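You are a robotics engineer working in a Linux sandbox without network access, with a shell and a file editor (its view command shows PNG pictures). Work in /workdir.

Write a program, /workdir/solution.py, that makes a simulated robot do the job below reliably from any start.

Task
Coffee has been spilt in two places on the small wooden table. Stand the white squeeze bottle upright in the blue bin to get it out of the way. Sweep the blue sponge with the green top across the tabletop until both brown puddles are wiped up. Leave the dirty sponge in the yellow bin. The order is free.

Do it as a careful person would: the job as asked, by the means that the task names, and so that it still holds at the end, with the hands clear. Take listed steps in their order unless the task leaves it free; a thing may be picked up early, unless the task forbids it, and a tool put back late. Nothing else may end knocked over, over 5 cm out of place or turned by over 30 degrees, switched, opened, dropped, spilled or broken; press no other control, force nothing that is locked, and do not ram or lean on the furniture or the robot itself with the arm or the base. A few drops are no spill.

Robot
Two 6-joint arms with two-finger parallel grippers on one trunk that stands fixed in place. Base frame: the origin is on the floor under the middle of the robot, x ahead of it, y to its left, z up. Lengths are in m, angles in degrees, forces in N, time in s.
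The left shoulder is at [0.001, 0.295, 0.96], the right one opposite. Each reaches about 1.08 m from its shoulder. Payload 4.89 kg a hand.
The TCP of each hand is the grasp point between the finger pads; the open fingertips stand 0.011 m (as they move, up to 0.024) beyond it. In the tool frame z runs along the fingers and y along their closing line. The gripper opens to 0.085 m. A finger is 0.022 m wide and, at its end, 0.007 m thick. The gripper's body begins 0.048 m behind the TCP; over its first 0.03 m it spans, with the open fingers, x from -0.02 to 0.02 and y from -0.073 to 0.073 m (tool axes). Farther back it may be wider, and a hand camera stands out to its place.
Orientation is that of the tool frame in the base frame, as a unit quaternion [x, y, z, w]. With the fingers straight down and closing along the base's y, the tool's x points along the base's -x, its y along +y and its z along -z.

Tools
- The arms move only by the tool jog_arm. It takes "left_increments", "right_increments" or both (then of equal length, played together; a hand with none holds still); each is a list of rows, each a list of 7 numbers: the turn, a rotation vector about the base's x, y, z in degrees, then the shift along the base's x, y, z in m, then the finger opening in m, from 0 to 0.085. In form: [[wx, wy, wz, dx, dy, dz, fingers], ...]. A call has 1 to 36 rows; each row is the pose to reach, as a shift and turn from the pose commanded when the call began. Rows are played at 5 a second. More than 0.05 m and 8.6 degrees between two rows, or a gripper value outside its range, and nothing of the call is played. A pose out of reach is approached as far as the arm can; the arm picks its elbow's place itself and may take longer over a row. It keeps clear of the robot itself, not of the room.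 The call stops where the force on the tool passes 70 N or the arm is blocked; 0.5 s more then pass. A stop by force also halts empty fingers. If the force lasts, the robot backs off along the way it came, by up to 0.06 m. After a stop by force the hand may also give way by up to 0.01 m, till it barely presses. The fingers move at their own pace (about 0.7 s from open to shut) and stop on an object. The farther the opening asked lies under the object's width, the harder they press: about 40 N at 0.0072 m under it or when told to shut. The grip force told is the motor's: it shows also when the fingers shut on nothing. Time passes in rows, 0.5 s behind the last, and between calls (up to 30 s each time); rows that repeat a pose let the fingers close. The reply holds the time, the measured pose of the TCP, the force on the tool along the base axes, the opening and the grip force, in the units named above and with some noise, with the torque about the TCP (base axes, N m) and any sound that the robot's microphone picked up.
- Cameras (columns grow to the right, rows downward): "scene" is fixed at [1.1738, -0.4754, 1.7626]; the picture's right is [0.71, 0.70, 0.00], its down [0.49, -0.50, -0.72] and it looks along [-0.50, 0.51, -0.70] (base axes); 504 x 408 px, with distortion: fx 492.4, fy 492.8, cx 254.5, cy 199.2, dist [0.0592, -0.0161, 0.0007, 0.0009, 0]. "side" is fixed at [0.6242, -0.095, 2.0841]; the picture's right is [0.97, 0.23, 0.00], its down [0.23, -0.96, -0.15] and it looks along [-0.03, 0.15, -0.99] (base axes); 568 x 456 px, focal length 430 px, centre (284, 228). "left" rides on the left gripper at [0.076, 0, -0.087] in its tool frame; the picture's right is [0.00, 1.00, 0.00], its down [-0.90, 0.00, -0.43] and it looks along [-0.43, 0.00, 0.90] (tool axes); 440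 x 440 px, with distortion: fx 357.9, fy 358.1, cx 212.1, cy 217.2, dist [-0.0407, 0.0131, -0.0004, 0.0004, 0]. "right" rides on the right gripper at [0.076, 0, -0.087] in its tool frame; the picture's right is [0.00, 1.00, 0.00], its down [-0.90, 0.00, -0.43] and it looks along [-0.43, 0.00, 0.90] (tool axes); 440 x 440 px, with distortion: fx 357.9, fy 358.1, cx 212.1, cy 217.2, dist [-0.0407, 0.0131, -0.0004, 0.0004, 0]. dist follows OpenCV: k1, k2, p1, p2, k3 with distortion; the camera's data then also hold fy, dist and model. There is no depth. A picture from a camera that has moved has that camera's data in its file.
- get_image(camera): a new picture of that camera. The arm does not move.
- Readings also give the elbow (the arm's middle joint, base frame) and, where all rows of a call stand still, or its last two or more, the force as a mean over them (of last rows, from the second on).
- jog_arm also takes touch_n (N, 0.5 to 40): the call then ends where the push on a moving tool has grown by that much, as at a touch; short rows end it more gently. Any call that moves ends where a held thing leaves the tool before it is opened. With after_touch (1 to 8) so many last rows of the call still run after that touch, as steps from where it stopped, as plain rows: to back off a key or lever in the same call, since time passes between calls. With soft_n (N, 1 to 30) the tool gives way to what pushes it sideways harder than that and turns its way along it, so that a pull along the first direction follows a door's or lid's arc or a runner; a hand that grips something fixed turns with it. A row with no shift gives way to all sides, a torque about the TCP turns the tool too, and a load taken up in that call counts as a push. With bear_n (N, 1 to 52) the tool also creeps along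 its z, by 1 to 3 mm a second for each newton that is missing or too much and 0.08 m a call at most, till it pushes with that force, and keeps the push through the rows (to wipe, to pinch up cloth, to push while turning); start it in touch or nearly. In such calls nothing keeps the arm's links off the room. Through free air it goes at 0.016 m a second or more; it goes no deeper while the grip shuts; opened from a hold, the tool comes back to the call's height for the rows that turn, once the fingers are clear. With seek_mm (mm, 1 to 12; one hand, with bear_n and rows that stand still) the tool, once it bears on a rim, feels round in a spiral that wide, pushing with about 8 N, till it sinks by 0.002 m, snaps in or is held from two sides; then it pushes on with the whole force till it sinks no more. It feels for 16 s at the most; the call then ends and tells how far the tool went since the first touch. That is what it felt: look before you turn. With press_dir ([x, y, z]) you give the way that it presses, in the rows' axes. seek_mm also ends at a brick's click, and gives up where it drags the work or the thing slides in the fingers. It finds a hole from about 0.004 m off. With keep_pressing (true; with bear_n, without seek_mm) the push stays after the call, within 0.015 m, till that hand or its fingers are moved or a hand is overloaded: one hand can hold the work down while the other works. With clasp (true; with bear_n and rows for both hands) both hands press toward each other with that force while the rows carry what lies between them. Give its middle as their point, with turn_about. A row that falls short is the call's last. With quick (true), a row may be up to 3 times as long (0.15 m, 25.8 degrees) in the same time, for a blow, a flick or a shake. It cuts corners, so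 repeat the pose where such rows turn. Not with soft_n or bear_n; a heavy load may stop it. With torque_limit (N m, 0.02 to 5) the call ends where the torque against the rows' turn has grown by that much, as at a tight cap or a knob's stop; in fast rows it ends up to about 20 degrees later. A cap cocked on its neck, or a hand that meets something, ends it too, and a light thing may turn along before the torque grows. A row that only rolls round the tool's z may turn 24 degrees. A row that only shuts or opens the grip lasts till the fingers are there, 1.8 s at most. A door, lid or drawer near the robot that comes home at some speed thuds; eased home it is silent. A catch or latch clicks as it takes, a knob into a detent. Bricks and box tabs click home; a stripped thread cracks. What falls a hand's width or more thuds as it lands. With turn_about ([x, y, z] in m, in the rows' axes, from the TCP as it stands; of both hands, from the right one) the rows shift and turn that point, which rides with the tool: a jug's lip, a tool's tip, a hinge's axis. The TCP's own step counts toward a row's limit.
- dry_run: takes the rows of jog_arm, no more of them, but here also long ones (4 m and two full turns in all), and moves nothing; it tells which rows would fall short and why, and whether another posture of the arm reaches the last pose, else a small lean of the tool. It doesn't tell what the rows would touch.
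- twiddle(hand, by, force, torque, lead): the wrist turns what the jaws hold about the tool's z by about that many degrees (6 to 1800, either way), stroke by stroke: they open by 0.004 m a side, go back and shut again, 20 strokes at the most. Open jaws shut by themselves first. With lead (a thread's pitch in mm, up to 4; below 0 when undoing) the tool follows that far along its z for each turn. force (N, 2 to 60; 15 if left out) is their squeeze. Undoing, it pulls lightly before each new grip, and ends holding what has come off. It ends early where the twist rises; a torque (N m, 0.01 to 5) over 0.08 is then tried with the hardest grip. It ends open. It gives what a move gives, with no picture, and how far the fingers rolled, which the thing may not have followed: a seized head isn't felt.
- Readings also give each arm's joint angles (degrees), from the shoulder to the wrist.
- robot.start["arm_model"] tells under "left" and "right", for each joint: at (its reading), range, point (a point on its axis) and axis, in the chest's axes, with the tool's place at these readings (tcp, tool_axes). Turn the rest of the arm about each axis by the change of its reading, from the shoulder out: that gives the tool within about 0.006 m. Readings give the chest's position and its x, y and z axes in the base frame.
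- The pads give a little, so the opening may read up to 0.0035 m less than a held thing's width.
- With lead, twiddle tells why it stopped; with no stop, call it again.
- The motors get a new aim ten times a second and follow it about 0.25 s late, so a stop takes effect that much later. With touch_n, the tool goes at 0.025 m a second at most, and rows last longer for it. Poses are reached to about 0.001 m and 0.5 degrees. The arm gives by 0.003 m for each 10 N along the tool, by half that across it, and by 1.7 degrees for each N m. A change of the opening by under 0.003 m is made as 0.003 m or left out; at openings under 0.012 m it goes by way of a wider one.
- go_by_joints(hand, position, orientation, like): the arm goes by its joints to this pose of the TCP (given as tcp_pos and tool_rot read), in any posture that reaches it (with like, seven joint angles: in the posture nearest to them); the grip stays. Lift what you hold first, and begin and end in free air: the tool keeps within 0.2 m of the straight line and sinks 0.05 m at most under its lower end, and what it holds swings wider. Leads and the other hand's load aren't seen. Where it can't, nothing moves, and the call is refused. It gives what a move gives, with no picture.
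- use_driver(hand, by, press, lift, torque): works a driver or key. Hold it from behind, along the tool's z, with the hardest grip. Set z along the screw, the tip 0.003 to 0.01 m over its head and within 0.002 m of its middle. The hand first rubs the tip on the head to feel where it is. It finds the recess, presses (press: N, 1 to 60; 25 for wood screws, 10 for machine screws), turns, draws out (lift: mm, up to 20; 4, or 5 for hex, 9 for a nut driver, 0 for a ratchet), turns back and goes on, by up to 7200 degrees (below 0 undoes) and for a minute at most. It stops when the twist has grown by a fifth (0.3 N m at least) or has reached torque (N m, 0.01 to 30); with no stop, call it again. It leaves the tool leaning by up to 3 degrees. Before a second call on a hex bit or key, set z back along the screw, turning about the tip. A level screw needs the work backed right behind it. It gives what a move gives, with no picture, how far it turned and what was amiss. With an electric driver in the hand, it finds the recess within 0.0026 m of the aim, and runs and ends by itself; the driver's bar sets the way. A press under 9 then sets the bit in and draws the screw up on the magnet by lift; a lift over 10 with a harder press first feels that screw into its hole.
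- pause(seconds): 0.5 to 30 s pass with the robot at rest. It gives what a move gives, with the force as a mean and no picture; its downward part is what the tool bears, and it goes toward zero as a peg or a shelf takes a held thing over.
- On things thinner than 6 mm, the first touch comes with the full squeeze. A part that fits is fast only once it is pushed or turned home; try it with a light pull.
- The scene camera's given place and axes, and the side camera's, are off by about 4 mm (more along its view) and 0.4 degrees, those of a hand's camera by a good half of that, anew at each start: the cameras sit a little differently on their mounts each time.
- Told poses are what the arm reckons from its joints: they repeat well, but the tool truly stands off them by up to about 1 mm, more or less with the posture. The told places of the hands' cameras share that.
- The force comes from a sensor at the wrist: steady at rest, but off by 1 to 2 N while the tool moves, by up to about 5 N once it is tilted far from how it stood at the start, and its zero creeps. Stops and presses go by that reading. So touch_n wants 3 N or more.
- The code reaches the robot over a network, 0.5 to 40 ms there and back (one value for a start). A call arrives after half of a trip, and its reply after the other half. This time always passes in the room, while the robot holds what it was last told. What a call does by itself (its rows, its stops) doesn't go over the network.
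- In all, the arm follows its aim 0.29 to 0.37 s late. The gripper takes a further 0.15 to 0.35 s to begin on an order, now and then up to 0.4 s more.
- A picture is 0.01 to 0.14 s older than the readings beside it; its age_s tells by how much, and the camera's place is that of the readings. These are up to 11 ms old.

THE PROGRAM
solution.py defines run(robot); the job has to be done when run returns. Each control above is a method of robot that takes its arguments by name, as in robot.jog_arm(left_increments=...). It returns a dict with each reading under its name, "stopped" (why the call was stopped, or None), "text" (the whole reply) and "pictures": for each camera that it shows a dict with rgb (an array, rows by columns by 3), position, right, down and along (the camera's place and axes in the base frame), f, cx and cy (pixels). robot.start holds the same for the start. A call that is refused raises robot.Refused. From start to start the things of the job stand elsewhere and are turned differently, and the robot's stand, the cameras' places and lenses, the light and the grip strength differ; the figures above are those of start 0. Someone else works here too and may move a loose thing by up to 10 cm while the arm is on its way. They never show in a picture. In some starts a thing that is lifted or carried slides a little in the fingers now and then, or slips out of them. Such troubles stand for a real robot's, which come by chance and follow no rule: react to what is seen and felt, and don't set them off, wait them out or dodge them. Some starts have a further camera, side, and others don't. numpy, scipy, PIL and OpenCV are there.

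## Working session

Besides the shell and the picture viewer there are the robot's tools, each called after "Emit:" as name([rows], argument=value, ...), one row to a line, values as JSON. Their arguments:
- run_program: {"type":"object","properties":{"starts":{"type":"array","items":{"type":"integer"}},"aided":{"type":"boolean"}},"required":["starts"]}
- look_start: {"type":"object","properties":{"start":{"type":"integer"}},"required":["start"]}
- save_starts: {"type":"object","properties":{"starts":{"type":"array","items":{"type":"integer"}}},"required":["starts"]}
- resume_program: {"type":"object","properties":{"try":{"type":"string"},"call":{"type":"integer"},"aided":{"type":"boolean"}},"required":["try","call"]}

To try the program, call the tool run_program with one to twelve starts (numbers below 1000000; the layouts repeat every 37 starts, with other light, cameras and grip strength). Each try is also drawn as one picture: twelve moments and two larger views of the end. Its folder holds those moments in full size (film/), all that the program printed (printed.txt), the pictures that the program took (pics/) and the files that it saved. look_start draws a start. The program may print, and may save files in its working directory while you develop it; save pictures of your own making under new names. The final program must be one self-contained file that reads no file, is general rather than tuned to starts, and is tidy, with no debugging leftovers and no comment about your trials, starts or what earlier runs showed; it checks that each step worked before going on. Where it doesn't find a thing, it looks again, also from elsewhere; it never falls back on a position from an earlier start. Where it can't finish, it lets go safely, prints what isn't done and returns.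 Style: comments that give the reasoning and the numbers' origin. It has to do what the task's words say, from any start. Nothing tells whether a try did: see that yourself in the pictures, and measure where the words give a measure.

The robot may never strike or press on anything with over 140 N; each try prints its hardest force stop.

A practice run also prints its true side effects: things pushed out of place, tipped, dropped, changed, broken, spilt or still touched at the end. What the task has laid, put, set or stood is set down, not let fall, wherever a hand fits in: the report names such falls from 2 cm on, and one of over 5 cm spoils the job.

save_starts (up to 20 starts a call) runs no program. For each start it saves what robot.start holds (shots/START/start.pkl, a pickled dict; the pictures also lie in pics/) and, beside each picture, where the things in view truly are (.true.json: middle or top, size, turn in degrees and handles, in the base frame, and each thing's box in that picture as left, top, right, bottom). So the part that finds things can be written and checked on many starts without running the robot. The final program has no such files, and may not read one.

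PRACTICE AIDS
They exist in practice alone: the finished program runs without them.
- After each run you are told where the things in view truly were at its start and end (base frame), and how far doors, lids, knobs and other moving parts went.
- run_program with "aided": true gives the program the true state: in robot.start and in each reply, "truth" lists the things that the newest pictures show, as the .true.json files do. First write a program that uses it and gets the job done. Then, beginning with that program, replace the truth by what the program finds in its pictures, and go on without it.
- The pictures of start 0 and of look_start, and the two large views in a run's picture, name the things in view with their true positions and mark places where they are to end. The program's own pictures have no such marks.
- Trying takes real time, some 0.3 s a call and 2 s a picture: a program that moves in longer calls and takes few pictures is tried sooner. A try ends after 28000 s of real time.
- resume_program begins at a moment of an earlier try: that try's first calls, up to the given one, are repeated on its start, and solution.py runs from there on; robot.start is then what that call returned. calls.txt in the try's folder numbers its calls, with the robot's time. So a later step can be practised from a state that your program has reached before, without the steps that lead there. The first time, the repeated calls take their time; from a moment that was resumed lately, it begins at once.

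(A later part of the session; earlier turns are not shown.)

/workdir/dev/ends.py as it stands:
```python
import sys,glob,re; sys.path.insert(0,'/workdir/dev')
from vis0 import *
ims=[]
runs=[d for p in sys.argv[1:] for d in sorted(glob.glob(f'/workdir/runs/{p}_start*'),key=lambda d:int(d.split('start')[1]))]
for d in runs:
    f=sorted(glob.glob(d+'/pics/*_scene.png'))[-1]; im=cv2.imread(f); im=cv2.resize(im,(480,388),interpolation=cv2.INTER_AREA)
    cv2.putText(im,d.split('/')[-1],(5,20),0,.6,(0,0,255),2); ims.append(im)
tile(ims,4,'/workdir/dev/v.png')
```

```bash
cd /workdir/runs; for d in 023_*; do echo "== $d"; grep -n "TROUBLE\|STOP\|SOUND\|REFUSED\|PRINT" $d/log.txt | cut -c1-260; echo seat max: $(grep " seat bottle" $d/log.txt | awk '{print $5}' | sort -n | tail -3) / $(grep " seat sponge" $d/log.txt | awk '{print $5}' | sort -n | tail -3); done; cut -c1-230 023_start32/log.txt | head -150; python /workdir/dev/ends.py 023
```

```text
== 023_start0
30:  36.5 #42 TROUBLE the bottle has slid in the fingers
58:  67.8 #86 TROUBLE the bottle has slid in the fingers
seat max: 0.139 0.166 0.166 / 0.048 0.048 0.051
== 023_start25
seat max: 0.035 0.038 0.038 / 0.045 0.045 0.045
== 023_start26
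seat max: 0.002 0.004 0.004 / 0.027 0.028 0.031
== 023_start28
seat max: 0.033 0.036 0.037 / 0.071 0.075 0.075
== 023_start32
seat max: 0.002 0.004 0.004 / 0.059 0.063 0.063
== 023_start7
seat max: 0.005 0.006 0.006 / 0.041 0.041 0.054
   0.0 #0    TRUE bottle [0.491, -0.353, 1.0] 100.0 0
   0.0 #0    TRUE blue [0.52, -0.64, 0.955] 98.0 0
   0.0 #0    TRUE sponge [0.303, -0.564, 0.916] 60.9 None
   0.0 #0    TRUE yellow [0.874, -0.655, 0.945] -20.0 0
   0.0 #0 LOOK scrilesi {'table': '[0.65, -0.453, 0.9, -0.066, 0.0]', 'blue': '[0.52, -0.643, 0.9, -81.638, 0.0]', 'bottle': '[0.491, -0.356, 0.9, 0.0, 0.0]', 'sponge': '[0.302, -0.567, 0.916, 62.063, 0.0]', 'yellow': '[0.876, -0.
   0.0 #0 > persist withdraw 
   0.0 #0 > go left [0.36, 0.47, 1.28, 180.0, 0.0, 0.0]
   5.4 #2 > go right [0.36, -0.47, 1.28, 180.0, 0.0, 0.0]
   7.5 #6 LOOK scsi   unseen [] coffee 1789 (0.2)
   7.5 #6 > persist find  table
   7.5 #6 > persist stand_bottle 
   7.5 #6 plan_bottle  -> [right G(55.0, 0.112, 0.008, 0.058) [0.527, -0.641, 1.016, 190.0, 55.0, 0.0]]  (0.2)
   7.5 #6 > look_at right <(16, 3)> blue
   7.5 #6 > go right [0.511, -0.642, 1.222, 180.0, 0.0, 0.0]
  10.4 #11 LOOK scsiri {'blue': '[0.52, -0.641, 0.9, -81.938, 0.0]'} ERR{'blue': (1, 0.1)} unseen [] coffee 1831 (0.3)
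  10.4 #11 plan_bottle  -> [right G(55.0, 0.112, 0.008, 0.058) [0.527, -0.64, 1.016, 190.0, 55.0, 0.0]]  (0.2)
  10.4 #11 > pick right bottle G(55.0, 0.112, 0.008, 0.058) [0.527, -0.64, 1.016, 190.0, 55.0, 0.0]
  10.4 #11 > go right [0.597, -0.356, 1.081, 180.0, 55.0, 0.0]
  13.1 #15 LOOK scsi   unseen [] coffee 1831 (0.2)
  15.4 #20 LOOK scsiri {'sponge': '[0.301, -0.568, 0.916, 62.363, 0.0]', 'bottle': '[0.49, -0.354, 0.9, 0.0, 0.0]'} ERR{'sponge': (5, 1.5), 'bottle': (2, 0.0)} unseen [] coffee 1844 (0.3)
  17.6 #24 LOOK scsi   unseen [] coffee 1844 (0.3)
  22.7 #25 feel_to right [0.498, -0.354, 1.012, 180.0, 55.0, 0.0] -> False [0.498, -0.354, 1.012, 180.151, 54.924, -0.207] (0.0)
  24.9 #29 LOOK scsiri {'bottle': None}  unseen [] coffee 1844 (0.2)
  26.7 #31 plan_hop right -> [[0.503, -0.502, 1.042, 190.0, 55.0, 0.0] [0.527, -0.64, 1.016, 190.0, 55.0, 0.0]]  (0.2)
  26.7 #31 > go right [0.503, -0.502, 1.042, 190.0, 55.0, 0.0]
  26.7 #32    TRUE bottle [0.49, -0.354, 1.03] 101.0 0
  26.7 #34 LOOK scsiri   unseen [] coffee 1844 (0.2)
  26.7 #34 seat bottle 0.004 49763
  26.7 #34 seat bottle 0.004 49763
  28.5 #37    TRUE bottle [0.492, -0.404, 1.029] 104.0 0
  28.5 #39 LOOK scsiri {'sponge': '[0.301, -0.567, 0.916, 61.463, 0.0]'} ERR{'sponge': (4, 0.6)} unseen [] coffee 1844 (0.2)
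  28.5 #39 seat bottle 0.001 49763
  30.0 #42    TRUE bottle [0.494, -0.454, 1.03] 107.0 0
  30.0 #44 LOOK scsiri {'sponge': '[0.301, -0.566, 0.916, 60.863, 0.0]'} ERR{'sponge': (3, -0.0)} unseen [] coffee 1844 (0.3)
  30.0 #44 seat bottle 0.002 49763
  31.7 #47    TRUE bottle [0.495, -0.503, 1.03] 111.0 0
  31.7 #49 LOOK scsiri   unseen [] coffee 1844 (0.3)
  31.7 #49 seat bottle 0.001 49763
  31.7 #49 seat bottle 0.001 49763
  34.5 #52    TRUE bottle [0.519, -0.642, 1.164] 111.0 0
  34.5 #54 LOOK scsiri {'sponge': '[0.301, -0.568, 0.916, 57.863, 0.0]'} ERR{'sponge': (5, -3.0)} unseen [] coffee 1844 (0.2)
  34.5 #54 seat bottle 0.0 49763
  41.0 #57 feel_to right [0.527, -0.64, 1.006, 190.0, 55.0, 0.0] -> True [0.527, -0.64, 1.016, 189.9, 54.972, -0.108] (0.0)
  41.0 #57 > let_go right
  43.5 #58 > back_off right
  46.4 #61    TRUE bottle [0.519, -0.642, 1.004] 111.0 0
  46.4 #63 LOOK scsiri {'blue': '[0.519, -0.641, 0.9, -81.938, 0.0]', 'sponge': '[0.301, -0.565, 0.916, 65.062, 0.0]', 'bottle': '[0.513, -0.643, 0.9, 189.9, 0.0]'} ERR{'blue': (2, 0.1), 'sponge': (2, 4.2), 'bottle': (6, 0.0)} uns
  46.4 #63 > let_go right
  48.3 #64 > persist look_closely  yellow
  48.3 #64 > look_at right <(16, 3)> yellow
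  48.3 #64 > go right [0.793, -0.516, 1.142, 300.0, 45.0, 0.0]
  48.3 #66 LOOK scsi   unseen [] coffee 1844 (0.3)
  51.4 #70 LOOK scsi   unseen [] coffee 1844 (0.2)
  54.3 #75 LOOK scsiri {'yellow': '[0.877, -0.656, 0.9, 160.725, 0.0]'} ERR{'yellow': (3, 0.7)} unseen [] coffee 1864 (0.2)
  54.3 #75 > persist find_puddles  []
  54.3 #75 > look_at right <(1210, 3)>
  54.3 #75 > go right [0.668, -0.414, 1.074, 300.0, 0.0, 0.0]
  57.1 #80 LOOK scsiri   unseen ['bottle'] coffee 1801 (0.4)
  57.1 #80 > look_at right <(526, 3)>
  57.1 #80 > go right [0.723, -0.36, 1.069, 300.0, 0.0, 0.0]
  59.2 #85 LOOK scsiri   unseen [] coffee 1818 (0.2)
  59.2 #85 find_puddles  [] -> [[0.632, -0.429, 0.9] [0.8, -0.412, 0.9]]  (1.1)
  59.2 #85 > persist wipe  [0.632, -0.429, 0.9]
  59.2 #85 > pick right sponge G(45.0, 0.033, 0.026, 0.034) [0.57, -0.316, 0.941, 300.0, 45.0, 0.0]
  59.2 #85 > go right [0.347, -0.464, 1.018, 245.062, 45.0, 0.0]
  63.7 #89 LOOK scsi   unseen [] coffee 1818 (0.2)
  66.4 #94 LOOK scsiri {'sponge': '[0.304, -0.566, 0.916, 61.463, 0.0]'} ERR{'sponge': (2, 0.6)} unseen [] coffee 1818 (0.2)
  66.4 #94 > go right [0.357, -0.469, 1.018, 241.462, 45.0, 0.0]
  67.7 #99 LOOK scsiri {'sponge': '[0.303, -0.566, 0.916, 61.162, 0.0]'} ERR{'sponge': (2, 0.3)} unseen [] coffee 1818 (0.2)
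  69.9 #103 LOOK scsi   unseen [] coffee 1818 (0.2)
  74.8 #104 feel_to right [0.316, -0.544, 0.933, 241.162, 45.0, 0.0] -> False [0.316, -0.544, 0.933, 241.126, 45.157, 0.12] (0.0)
  77.9 #106    TRUE sponge [0.303, -0.567, 0.916] 61.1 None
  77.9 #108 LOOK scsiri {'sponge': None}  unseen [] coffee 1818 (0.2)
  80.5 #110 > sweep right [0.75, -0.364, 0.941, 210.0, 45.0, 0.0] [0.599, -0.451, 0.941, 210.0, 45.0, 0.0] <(320, 225)>
  80.5 #110 > go right [0.75, -0.364, 0.971, 210.0, 45.0, 0.0]
  80.5 #111    TRUE sponge [0.302, -0.568, 0.943] 61.3 None
  80.5 #112 LOOK scsi   unseen [] coffee 1818 (0.2)
  84.8 #115    TRUE sponge [0.413, -0.497, 0.945] 56.5 None
  84.8 #116 LOOK scsi   unseen [] coffee 1818 (0.2)
  87.1 #119    TRUE sponge [0.569, -0.438, 0.946] 43.1 None
  87.1 #120 LOOK scsi   unseen [] coffee 1818 (0.2)
  89.3 #123    TRUE sponge [0.726, -0.378, 0.946] 30.2 None
  89.3 #124 LOOK scsi   unseen [] coffee 1818 (0.2)
  92.7 #125 feel_to right [0.75, -0.364, 0.931, 210.0, 45.0, 0.0] -> True [0.749, -0.364, 0.941, 210.163, 45.164, 0.395] (0.0)
  98.4 #127 > sweep right [0.728, -0.34, 0.941, 210.0, 45.0, 0.0] [0.599, -0.415, 0.941, 210.0, 45.0, 0.0] <(320, 225)>
  98.4 #127 > go right [0.728, -0.34, 0.971, 210.0, 45.0, 0.0]
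  98.4 #128    TRUE sponge [0.574, -0.465, 0.945] 29.2 None
  98.4 #129 LOOK scsi   unseen [] coffee 1051 (0.2)
 100.7 #132    TRUE sponge [0.705, -0.354, 0.946] 29.2 None
 100.7 #133 LOOK scsi   unseen [] coffee 1018 (0.2)
 104.1 #134 feel_to right [0.728, -0.34, 0.931, 210.0, 45.0, 0.0] -> True [0.728, -0.339, 0.941, 209.891, 45.065, 0.028] (0.0)
 109.8 #136 > sweep right [0.766, -0.392, 0.941, 210.0, 45.0, 0.0] [0.636, -0.467, 0.941, 210.0, 45.0, 0.0] <(320, 225)>
 109.8 #136 > go right [0.766, -0.392, 0.971, 210.0, 45.0, 0.0]
 109.8 #137    TRUE sponge [0.574, -0.429, 0.945] 30.2 None
 109.8 #138 LOOK scsi   unseen [] coffee 883 (0.2)
 112.3 #141    TRUE sponge [0.742, -0.406, 0.946] 29.8 None
 112.3 #142 LOOK scsi   unseen [] coffee 883 (0.2)
 115.7 #143 feel_to right [0.766, -0.392, 0.931, 210.0, 45.0, 0.0] -> True [0.766, -0.392, 0.94, 209.976, 45.12, 0.233] (0.0)
 121.0 #145 > look_at right <(3637, 3)>
 121.0 #145 > go right [0.535, -0.236, 1.159, 260.0, 25.0, 0.0]
 121.0 #146    TRUE sponge [0.612, -0.481, 0.944] 30.2 None
 121.0 #147 LOOK scsi   unseen [] coffee 883 (0.2)
 123.6 #150    TRUE sponge [0.572, -0.37, 1.035] 54.2 None
 123.6 #151 LOOK scsi   unseen [] coffee 883 (0.2)
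 125.8 #154    TRUE sponge [0.531, -0.254, 1.125] 78.9 None
 125.8 #156 LOOK scsiri   unseen [] coffee 883 (0.3)
 125.8 #156 seat sponge 0.042 47134
 125.8 #156 wipe  [0.632, -0.429, 0.9] -> True  (7.7)
 125.8 #156 > persist wipe  [0.8, -0.412, 0.9]
 125.8 #156 seat sponge 0.042 47134
 125.8 #156 > sweep right [0.843, -0.287, 0.941, 255.0, 45.0, 0.0] [0.803, -0.437, 0.941, 255.0, 45.0, 0.0] <(320, 225)>
 125.8 #156 > go right [0.843, -0.287, 0.971, 255.0, 45.0, 0.0]
 130.9 #159    TRUE sponge [0.684, -0.284, 1.035] 76.9 None
 130.9 #160 LOOK scsi   unseen [] coffee 883 (0.2)
 133.4 #163    TRUE sponge [0.835, -0.314, 0.946] 74.3 None
 133.4 #164 LOOK scsi   unseen [] coffee 883 (0.2)
 136.7 #165 feel_to right [0.843, -0.287, 0.931, 255.0, 45.0, 0.0] -> True [0.843, -0.287, 0.942, 254.744, 44.925, 0.329] (0.0)
 142.1 #167 > sweep right [0.81, -0.284, 0.941, 255.0, 45.0, 0.0] [0.772, -0.429, 0.941, 255.0, 45.0, 0.0] <(320, 225)>
 142.1 #167 > go right [0.81, -0.284, 0.971, 255.0, 45.0, 0.0]
 142.1 #168    TRUE sponge [0.796, -0.464, 0.945] 75.2 None
 142.1 #169 LOOK scsi   unseen [] coffee 194 (0.2)
 144.4 #172    TRUE sponge [0.803, -0.311, 0.945] 75.2 None
 144.4 #173 LOOK scsi   unseen [] coffee 10 (0.2)
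 147.8 #174 feel_to right [0.81, -0.284, 0.931, 255.0, 45.0, 0.0] -> True [0.81, -0.284, 0.941, 254.926, 45.13, -0.071] (0.0)
 153.1 #176 > sweep right [0.86, -0.316, 0.941, 255.0, 45.0, 0.0] [0.827, -0.438, 0.941, 255.0, 45.0, 0.0] <(320, 225)>
 153.1 #176 > go right [0.86, -0.316, 0.971, 255.0, 45.0, 0.0]
 153.1 #177    TRUE sponge [0.764, -0.456, 0.945] 75.0 None
 153.1 #178 LOOK scsi   unseen [] coffee 10 (0.2)
 155.3 #181    TRUE sponge [0.853, -0.343, 0.946] 75.2 None
 155.3 #182 LOOK scsi   unseen [] coffee 0 (0.2)
 158.6 #183 feel_to right [0.86, -0.316, 0.931, 255.0, 45.0, 0.0] -> True [0.86, -0.317, 0.941, 255.029, 44.871, -0.061] (0.0)
 163.5 #185 > sweep right [0.772, -0.305, 0.941, 255.0, 45.0, 0.0] [0.747, -0.398, 0.941, 255.0, 45.0, 0.0] <(320, 225)>
 163.5 #185 > go right [0.772, -0.305, 0.971, 255.0, 45.0, 0.0]
 163.5 #186    TRUE sponge [0.82, -0.465, 0.945] 75.0 None
 163.5 #187 LOOK scsi   unseen [] coffee 0 (0.2)
 165.7 #190    TRUE sponge [0.765, -0.331, 0.945] 75.2 None
 165.7 #191 LOOK scsi   unseen [] coffee 0 (0.2)
 169.1 #192 feel_to right [0.772, -0.305, 0.931, 255.0, 45.0, 0.0] -> True [0.772, -0.305, 0.941, 255.182, 45.385, -0.056] (0.0)
 172.8 #194 > look_at right <(3626, 3)>
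 172.8 #194 > go right [0.488, -0.306, 1.008, 320.0, 60.0, 0.0]
 172.8 #195    TRUE sponge [0.739, -0.425, 0.944] 75.0 None
 172.8 #196 LOOK scsi   unseen [] coffee 0 (0.2)
 175.5 #199    TRUE sponge [0.635, -0.385, 0.967] 111.4 None
 175.5 #200 LOOK scsi   unseen [] coffee 0 (0.2)
 178.0 #203    TRUE sponge [0.532, -0.333, 0.99] 148.2 None
 178.0 #204 LOOK scsi   unseen [] coffee 0 (0.2)
 179.5 #207    TRUE sponge [0.514, -0.327, 0.989] 140.8 None
 179.5 #209 LOOK scsiri   unseen [] coffee 0 (0.2)
 179.5 #209 seat sponge 0.063 47134
 179.5 #209 wipe  [0.8, -0.412, 0.9] -> True  (5.4)
```

View /workdir/dev/v.png

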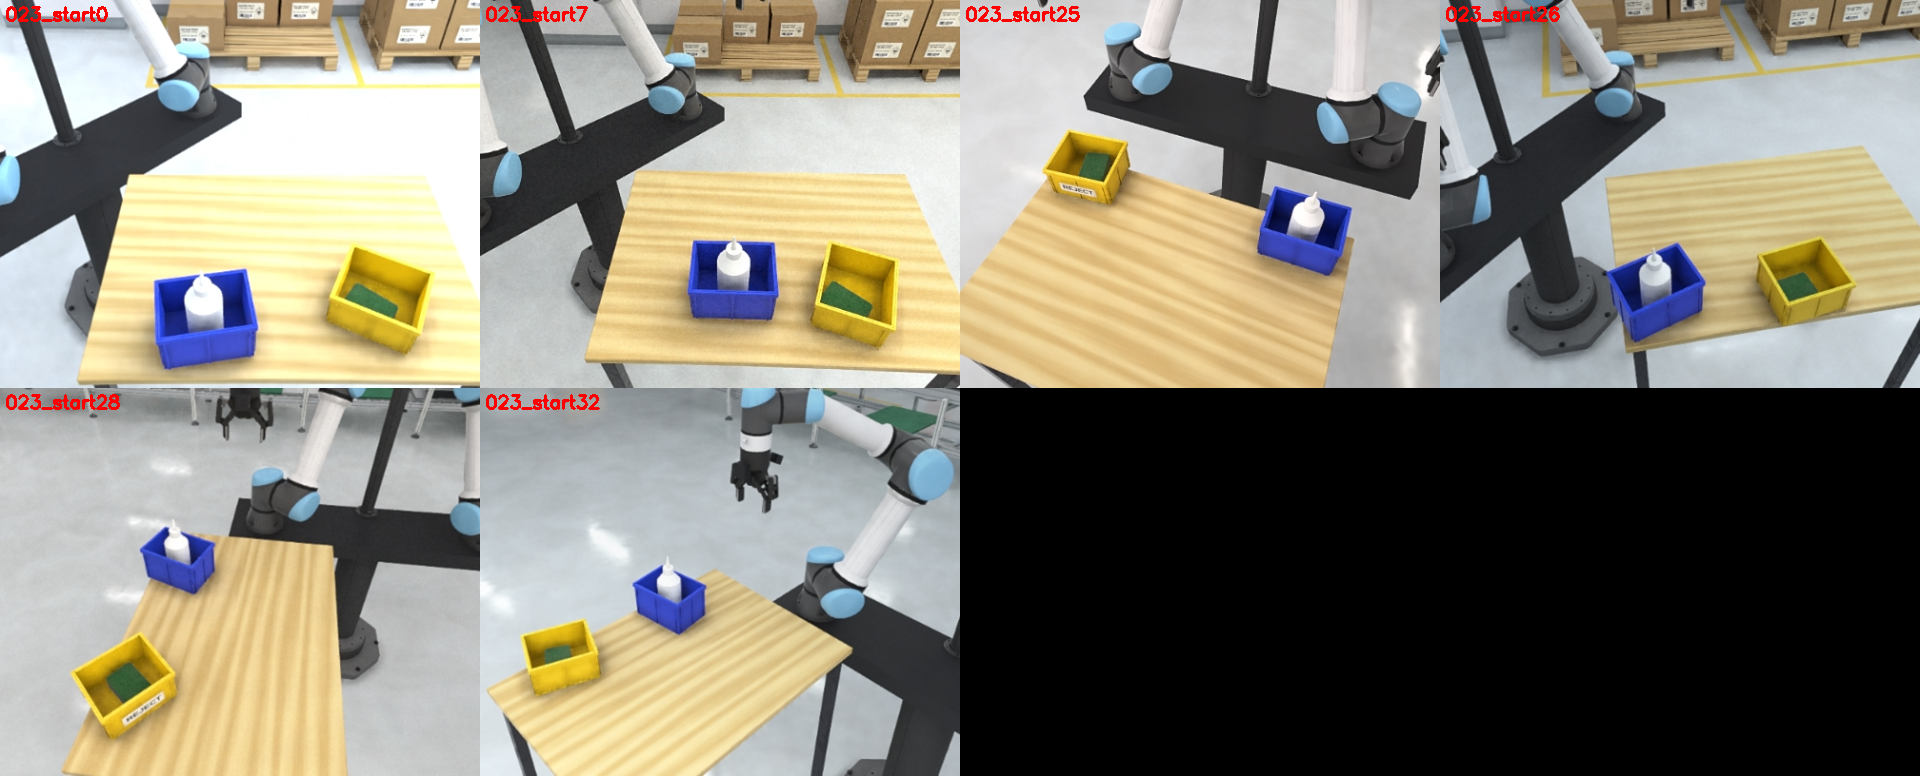

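```bash
cd /workdir/runs; cut -c1-200 023_start0/log.txt | sed -n 14,105p; ls 023_start0/pics | grep right | grep png | head -20 | tr '\n' ' '
```

```text
   7.3 #6 > go right [0.745, -0.265, 1.203, 60.0, 25.0, 0.0]
  12.9 #11 LOOK scsiri {'blue': '[0.796, -0.181, 0.9, 53.812, 0.0]'} ERR{'blue': (3, -0.2)} unseen [] coffee 1831 (0.3)
  12.9 #11 plan_bottle  -> [right G(55.0, 0.112, 0.008, 0.058) [0.79, -0.176, 1.016, 320.0, 55.0, 0.0]]  (0.2)
  12.9 #11 > pick right bottle G(55.0, 0.112, 0.008, 0.058) [0.79, -0.176, 1.016, 320.0, 55.0, 0.0]
  12.9 #11 > go right [0.356, 0.07, 1.081, 300.0, 55.0, 0.0]
  16.3 #15 LOOK scsi   unseen [] coffee 1831 (0.2)
  19.4 #19 LOOK scsi   unseen [] coffee 1831 (0.2)
  22.4 #23 LOOK scsi {'bottle': '[0.403, -0.026, 0.9, 0.0, 0.0]'} ERR{'bottle': (8, -0.0)} unseen [] coffee 1831 (0.4)
  25.7 #28 LOOK scsiri {'bottle': '[0.412, -0.026, 0.9, 0.0, 0.0]'} ERR{'bottle': (4, -0.0)} unseen [] coffee 1831 (0.3)
  27.9 #32 LOOK scsi   unseen [] coffee 1831 (0.2)
  32.7 #33 feel_to right [0.408, -0.019, 1.012, 300.0, 55.0, 0.0] -> False [0.408, -0.019, 1.012, 300.2, 54.757, 0.049] (0.0)
  34.8 #37 LOOK scsiri {'sponge': '[0.519, -0.111, 0.916, -23.438, 0.0]', 'bottle': None} ERR{'sponge': (3, -0.3)} unseen [] coffee 1831 (0.2)
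  36.5 #39 plan_hop right -> [[0.677, -0.135, 1.042, 320.0, 55.0, 0.0] [0.79, -0.176, 1.016, 320.0, 55.0, 0.0]]  (0.1)
  36.5 #39 > go right [0.677, -0.135, 1.042, 320.0, 55.0, 0.0]
  36.5 #42 LOOK scsiri {'sponge': '[0.518, -0.111, 0.916, -23.438, 0.0]'} ERR{'sponge': (3, -0.3)} unseen [] coffee 1831 (0.2)
  36.5 #42 seat bottle 0.166 49565
  36.5 #42 TROUBLE the bottle has slid in the fingers
  36.5 #42 > recover 
  38.3 #43 still_holds right -> True  (0.0)
  38.3 #43 seat bottle 0.166 49565
  38.3 #43 > put_aside right
  39.4 #44 feel_to right [0.408, -0.019, 1.002, 299.621, 55.0, 0.0] -> True [0.408, -0.019, 1.042, 299.648, 55.188, 0.13] (0.0)
  39.4 #44 > let_go right
  41.4 #45 > back_off right
  44.3 #50 LOOK scsiri {'bottle': '[0.412, -0.026, 0.9, 299.648, 0.0]'} ERR{'bottle': (4, 0.0)} unseen [] coffee 1831 (0.2)
  44.3 #50 plan_bottle  -> [right G(55.0, 0.112, 0.008, 0.058) [0.79, -0.176, 1.016, 320.0, 55.0, 0.0]]  (0.2)
  44.3 #50 > look_at right <(16, 3)> blue
  44.3 #50 > go right [0.697, -0.098, 1.097, 320.0, 45.0, 0.0]
  46.6 #54 LOOK scsi {'bottle': '[0.402, -0.025, 0.9, 299.648, 0.0]'} ERR{'bottle': (8, 0.0)} unseen [] coffee 1831 (0.3)
  48.8 #58 LOOK scsi   unseen [] coffee 1831 (0.3)
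  51.0 #63 LOOK scsiri {'blue': '[0.796, -0.184, 0.9, 53.812, 0.0]'} ERR{'blue': (5, -0.2)} unseen [] coffee 1848 (0.4)
  51.0 #63 plan_bottle  -> [right G(55.0, 0.112, 0.008, 0.058) [0.79, -0.179, 1.016, 320.0, 55.0, 0.0]]  (0.2)
  51.0 #63 > pick right bottle G(55.0, 0.112, 0.008, 0.058) [0.79, -0.179, 1.016, 320.0, 55.0, 0.0]
  51.0 #63 > go right [0.349, 0.067, 1.081, 300.0, 55.0, 0.0]
  54.1 #67 LOOK scsi   unseen [] coffee 1848 (0.3)
  56.7 #72 LOOK scsiri {'bottle': '[0.412, -0.026, 0.9, 299.648, 0.0]'} ERR{'bottle': (4, 0.0)} unseen [] coffee 1848 (0.2)
  58.9 #76 LOOK scsi   unseen [] coffee 1848 (0.2)
  63.9 #77 feel_to right [0.408, -0.019, 1.012, 300.0, 55.0, 0.0] -> False [0.409, -0.019, 1.012, 299.943, 54.79, -0.106] (0.0)
  66.2 #81 LOOK scsiri {'bottle': None}  unseen [] coffee 1848 (0.2)
  67.8 #83 plan_hop right -> [[0.677, -0.138, 1.042, 320.0, 55.0, 0.0] [0.79, -0.179, 1.016, 320.0, 55.0, 0.0]]  (0.1)
  67.8 #83 > go right [0.677, -0.138, 1.042, 320.0, 55.0, 0.0]
  67.8 #84    TRUE bottle [0.411, -0.025, 1.005] 86.0 0
  67.8 #86 LOOK scsiri   unseen [] coffee 1848 (0.2)
  67.8 #86 seat bottle 0.139 50422
  67.8 #86 TROUBLE the bottle has slid in the fingers
  67.8 #86 > recover 
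  69.7 #87 still_holds right -> True  (0.0)
  69.7 #87 seat bottle 0.139 50422
  69.7 #87 > put_aside right
  71.0 #88 feel_to right [0.409, -0.019, 1.002, 299.943, 55.0, 0.0] -> True [0.409, -0.02, 1.036, 299.943, 54.79, -0.106] (0.0)
  71.0 #88 > let_go right
  73.1 #89 > back_off right
  75.9 #92    TRUE bottle [0.411, -0.025, 1.0] 86.0 0
  75.9 #94 LOOK scsiri {'sponge': '[0.518, -0.111, 0.916, -22.838, 0.0]', 'bottle': '[0.413, -0.028, 0.9, 299.943, 0.0]'} ERR{'sponge': (3, 0.3), 'bottle': (4, 0.0)} unseen [] coffee 1848 (0.3)
  75.9 #94 plan_bottle  -> [right G(55.0, 0.112, 0.008, 0.058) [0.79, -0.179, 1.016, 320.0, 55.0, 0.0]]  (0.2)
  75.9 #94 > look_at right <(16, 3)> blue
  75.9 #94 > go right [0.724, -0.123, 1.203, 320.0, 25.0, 0.0]
  78.8 #98 LOOK scsi {'bottle': '[0.402, -0.028, 0.9, 299.943, 0.0]'} ERR{'bottle': (10, 0.0)} unseen [] coffee 1848 (0.3)
  81.4 #103 LOOK scsiri {'sponge': '[0.518, -0.11, 0.916, -24.038, 0.0]', 'blue': '[0.795, -0.184, 0.9, 53.812, 0.0]'} ERR{'sponge': (3, -0.9), 'blue': (4, -0.2)} unseen [] coffee 1839 (0.5)
  81.4 #103 plan_bottle  -> [right G(55.0, 0.112, 0.008, 0.058) [0.789, -0.179, 1.016, 320.0, 55.0, 0.0]]  (0.2)
  81.4 #103 > pick right bottle G(55.0, 0.112, 0.008, 0.058) [0.789, -0.179, 1.016, 320.0, 55.0, 0.0]
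  81.4 #103 > go right [0.349, 0.064, 1.081, 300.0, 55.0, 0.0]
  84.2 #107 LOOK scsi   unseen [] coffee 1839 (0.4)
  86.6 #111 LOOK scsi   unseen [] coffee 1839 (0.2)
  88.5 #116 LOOK scsiri {'bottle': '[0.414, -0.029, 0.9, 299.943, 0.0]'} ERR{'bottle': (5, 0.0)} unseen [] coffee 1839 (0.3)
  88.5 #116 > go right [0.361, 0.063, 1.081, 300.0, 55.0, 0.0]
  90.0 #121 LOOK scsiri {'bottle': '[0.413, -0.029, 0.9, 299.943, 0.0]'} ERR{'bottle': (5, 0.0)} unseen [] coffee 1839 (0.2)
  92.2 #125 LOOK scsi   unseen [] coffee 1839 (0.2)
  97.0 #126 feel_to right [0.409, -0.022, 1.012, 300.0, 55.0, 0.0] -> False [0.41, -0.022, 1.012, 299.966, 55.006, -0.277] (0.0)
  99.3 #130 LOOK scsiri {'sponge': '[0.518, -0.111, 0.916, -22.838, 0.0]', 'bottle': None} ERR{'sponge': (3, 0.3)} unseen [] coffee 1839 (0.2)
 101.0 #132 plan_hop right -> [[0.676, -0.138, 1.042, 320.0, 55.0, 0.0] [0.789, -0.179, 1.016, 320.0, 55.0, 0.0]]  (0.1)
 101.0 #132 > go right [0.676, -0.138, 1.042, 320.0, 55.0, 0.0]
 101.0 #133    TRUE bottle [0.411, -0.025, 1.03] 86.0 0
 101.0 #135 LOOK scsiri   unseen [] coffee 1839 (0.2)
 101.0 #135 seat bottle 0.0 50852
 101.0 #135 seat bottle 0.0 50852
 103.4 #138    TRUE bottle [0.447, -0.036, 1.05] 89.0 8
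 103.4 #140 LOOK scsiri   unseen [] coffee 1839 (0.2)
 103.4 #140 seat bottle 0.0 50852
 104.9 #143    TRUE bottle [0.484, -0.049, 1.071] 92.0 17
 104.9 #145 LOOK scsiri   unseen [] coffee 1839 (0.2)
 104.9 #145 seat bottle 0.0 50852
 107.1 #148    TRUE bottle [0.52, -0.06, 1.09] 94.0 25
 107.1 #150 LOOK scsiri   unseen [] coffee 1839 (0.2)
 107.1 #150 seat bottle 0.0 50852
 108.8 #153    TRUE bottle [0.573, -0.087, 1.07] 99.0 17
 108.8 #155 LOOK scsiri   unseen [] coffee 1839 (0.2)
 108.8 #155 seat bottle 0.0 50852
 110.5 #158    TRUE bottle [0.626, -0.114, 1.049] 103.0 8
 110.5 #160 LOOK scsiri {'blue': '[0.795, -0.185, 0.9, 54.112, 0.0]'} ERR{'blue': (4, 0.1)} unseen [] coffee 1839 (0.3)
 110.5 #160 seat bottle 0.0 50852
 112.3 #163    TRUE bottle [0.679, -0.14, 1.024] 106.0 1
000_right.png 013_right.png 030_right.png 040_right.png 045_right.png 054_right.png 067_right.png 076_right.png 086_right.png 091_right.png 100_right.png 109_right.png 122_right.png 127_right.png 137_right.png 142_right.png 147_right.png 152_right.png 157_right.png 162_right.png 
```

```bash
cd /workdir/dev && export OMP_NUM_THREADS=1; sed 's/^JIT=int/_r=Hand.route\ndef rr(h,g,low=False):\n    r=_r(h,g,low)\n    if low and r is None and h.load=="bottle":\n        P=sample([h.pose,g],.03,8); print("\\nroute",h.name,h.pose.round(2),g.round(2),"\\n",h.gaps(P).round(3).tolist(),"\\n",h.gaps(P,skip=["sponge"]).round(3).tolist(),"\\n",h.arm.solve(np.array([h.pose,g]))[0].round(0).tolist(),h.arm.low,h.arm.high,{k:t.at.round(2) for k,t in h.world.things.items()})\n    return r\nHand.route=rr\nnp.set_printoptions(suppress=True,linewidth=200)\nJIT=int/' mock.py > /tmp/mock2.py; python /tmp/mock2.py 0 0 35 | cut -c1-400;  python /tmp/mock2.py 1 26 29 | cut -c1-400
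```

```text
0: 
route right [  0.41  -0.02   1.04 300.    55.     0.  ] [  0.67  -0.14   1.04 320.    55.     0.  ] 
 [0.022, -1.0, -1.0, -1.0, -1.0, -1.0, -1.0, -1.0, 0.03, 0.018] 
 [0.03, -1.0, -1.0, -1.0, -1.0, -1.0, -1.0, -1.0, 0.03, 0.018] 
 [[55.0, 21.0, 87.0, 78.0, 138.0, -51.0], [29.0, 25.0, 97.0, 149.0, 140.0, -124.0]] [-167.  -42.   10.  -63.   20. -172.] [167. 109. 161. 270. 142. 172.] {'table': array([0.78, 0.07, 0.9 ]), 'blue': array([ 0.79, -0.18,  0.9 ]), 'yellow': array([1. , 0.1, 0.9]), 'sponge': array([ 0.52, -0.11,  0.92])}

route right [  0.41  -0.02   1.04 300.    55.     0.  ] [  0.67  -0.14   1.04 320.    55.     0.  ] 
 [0.022, -1.0, -1.0, -1.0, -1.0, -1.0, -1.0, -1.0, 0.03, 0.018] 
 [0.03, -1.0, -1.0, -1.0, -1.0, -1.0, -1.0, -1.0, 0.03, 0.018] 
 [[55.0, 21.0, 87.0, 78.0, 138.0, -51.0], [29.0, 25.0, 97.0, 149.0, 140.0, -124.0]] [-167.  -42.   10.  -63.   20. -172.] [167. 109. 161. 270. 142. 172.] {'table': array([0.78, 0.07, 0.9 ]), 'blue': array([ 0.79, -0.18,  0.9 ]), 'yellow': array([1. , 0.1, 0.9]), 'sponge': array([ 0.52, -0.11,  0.92])}
   198s 77c 65l cpu8 Lr pick:r:bo:55/0.112/h300 NOROUTElow NOROUTElow Ll Ll pick:l:sp:45/0.033/h-25 s45 s45 s45 s45 Ll s45 s45 s45 s30 Ll [drop l 17] [drop l 17] [drop l 17]
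35: 
route left [  0.37   0.06   1.04 270.    55.    -0.  ] [  0.67  -0.08   1.04 290.    55.     0.  ] 
 [0.03, 0.03, 0.008, -0.002, -0.002, -0.002, -0.002, -0.002, 0.01, 0.03, 0.021] 
 [0.03, 0.03, 0.03, 0.03, 0.03, 0.03, 0.03, 0.03, 0.03, 0.03, 0.021] 
 [[6.0, -14.0, 136.0, 130.0, 35.0, 100.0], [18.0, 30.0, 93.0, 164.0, 50.0, 144.0]] [-167.  -42.   10.  -63.   20. -172.] [167. 109. 161. 270. 142. 172.] {'table': array([0.78, 0.14, 0.9 ]), 'blue': array([ 0.73, -0.19,  0.9 ]), 'yellow': array([0.86, 0.01, 0.9 ]), 'sponge': array([ 0.53, -0.03,  0.92])}

route left [  0.37   0.06   1.04 270.    55.    -0.  ] [  0.67  -0.08   1.04 290.    55.     0.  ] 
 [0.03, 0.03, 0.008, -0.002, -0.002, -0.002, -0.002, -0.002, 0.01, 0.03, 0.021] 
 [0.03, 0.03, 0.03, 0.03, 0.03, 0.03, 0.03, 0.03, 0.03, 0.03, 0.021] 
 [[6.0, -14.0, 136.0, 130.0, 35.0, 100.0], [18.0, 30.0, 93.0, 164.0, 50.0, 144.0]] [-167.  -42.   10.  -63.   20. -172.] [167. 109. 161. 270. 142. 172.] {'table': array([0.78, 0.14, 0.9 ]), 'blue': array([ 0.73, -0.19,  0.9 ]), 'yellow': array([0.86, 0.01, 0.9 ]), 'sponge': array([ 0.53, -0.03,  0.92])}
   262s 103c 84l cpu10 Ll pick:l:bo:55/0.112/h270 NOROUTElow NOROUTElow Ll Ll pick:r:sp:45/0.033/h329 aside pick:l:sp:45/0.033/h-15 s0 s0 s0 s0 s15 s15 s300 Ll s270 s270 s270 NOROUTElow NOROUTElow Ll [drop l 12] [drop l 12] [drop l 12]
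{'route': 0.6, 'plan_bottle': 0.2, 'look_at': 1.4, 'pick': 0.1, 'plan_hop': 0.1, 'plan_strokes': 1.2, 'plan_discard': 0.4, 'put_aside': 0.2}
26: 
route right [  0.64   0.04   1.04 340.    55.     0.  ] [  0.62  -0.17   1.04 330.    55.     0.  ] 
 [-0.002, -0.002, -0.002, -0.002, -0.002, -0.002, 0.017] 
 [0.03, 0.03, 0.03, 0.03, 0.03, 0.03, 0.02] 
 [[42.0, 32.0, 88.0, 154.0, 136.0, -133.0], [27.0, 17.0, 112.0, 167.0, 134.0, -138.0]] [-167.  -42.   10.  -63.   20. -172.] [167. 109. 161. 270. 142. 172.] {'table': array([0.82, 0.11, 0.9 ]), 'blue': array([ 0.72, -0.25,  0.9 ]), 'yellow': array([ 0.98, -0.03,  0.9 ]), 'sponge': array([ 0.63, -0.06,  0.92])}

route right [  0.64   0.04   1.04 340.    55.     0.  ] [  0.62  -0.17   1.04 330.    55.     0.  ] 
 [-0.002, -0.002, -0.002, -0.002, -0.002, -0.002, 0.017] 
 [0.03, 0.03, 0.03, 0.03, 0.03, 0.03, 0.02] 
 [[42.0, 32.0, 88.0, 154.0, 136.0, -133.0], [27.0, 17.0, 112.0, 167.0, 134.0, -138.0]] [-167.  -42.   10.  -63.   20. -172.] [167. 109. 161. 270. 142. 172.] {'table': array([0.82, 0.11, 0.9 ]), 'blue': array([ 0.72, -0.25,  0.9 ]), 'yellow': array([ 0.98, -0.03,  0.9 ]), 'sponge': array([ 0.63, -0.06,  0.92])}
   235s 93c 78l cpu7 moved:sponge Lr pick:r:bo:55/0.112/h340 NOROUTElow NOROUTElow Lr Ll pick:r:sp:45/0.033/h302 s315 s330 s330 s330 s330 s330 Lr s375 s375 s375 s375 s375 Lr [drop r 21] [drop r 21] NOROUTE [drop r 21]
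29: 
route right [  0.5    0.02   1.04 300.    55.     0.  ] [  0.75  -0.09   1.04 330.    55.     0.  ] 
 [-1.0, -1.0, -1.0, -1.0, -1.0, -1.0, 0.03, 0.03, 0.03, 0.02] 
 [-1.0, -1.0, -1.0, -1.0, -1.0, -1.0, 0.03, 0.03, 0.03, 0.02] 
 [[49.0, 31.0, 75.0, 80.0, 141.0, -58.0], [28.0, 34.0, 85.0, 156.0, 134.0, -137.0]] [-167.  -42.   10.  -63.   20. -172.] [167. 109. 161. 270. 142. 172.] {'table': array([0.81, 0.1 , 0.9 ]), 'blue': array([ 0.87, -0.14,  0.9 ]), 'yellow': array([1.06, 0.14, 0.9 ]), 'sponge': array([ 0.55, -0.14,  0.92])}

route right [  0.5    0.02   1.04 300.    55.     0.  ] [  0.75  -0.09   1.04 330.    55.     0.  ] 
 [-1.0, -1.0, -1.0, -1.0, -1.0, -1.0, 0.03, 0.03, 0.03, 0.02] 
 [-1.0, -1.0, -1.0, -1.0, -1.0, -1.0, 0.03, 0.03, 0.03, 0.02] 
 [[49.0, 31.0, 75.0, 80.0, 141.0, -58.0], [28.0, 34.0, 85.0, 156.0, 134.0, -137.0]] [-167.  -42.   10.  -63.   20. -172.] [167. 109. 161. 270. 142. 172.] {'table': array([0.81, 0.1 , 0.9 ]), 'blue': array([ 0.87, -0.14,  0.9 ]), 'yellow': array([1.06, 0.14, 0.9 ]), 'sponge': array([ 0.55, -0.14,  0.92])}
   245s 99c 82l cpu7 moved:blue Lr pick:r:bo:55/0.112/h300 NOROUTElow NOROUTElow Ll Ll Ll pick:r:sp:45/0.033/h147 aside pick:l:sp:45/0.033/h-15 s60 s60 s60 s60 Ll Ll s75 s75 s75 s75 Ll [drop l 29] [drop l 29] [drop l 29]
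{'route': 0.6, 'plan_bottle': 0.1, 'look_at': 0.1, 'pick': 0.1, 'plan_hop': 0.1, 'plan_strokes': 0.8, 'plan_discard': 0.3, 'put_aside': 0.2}
```

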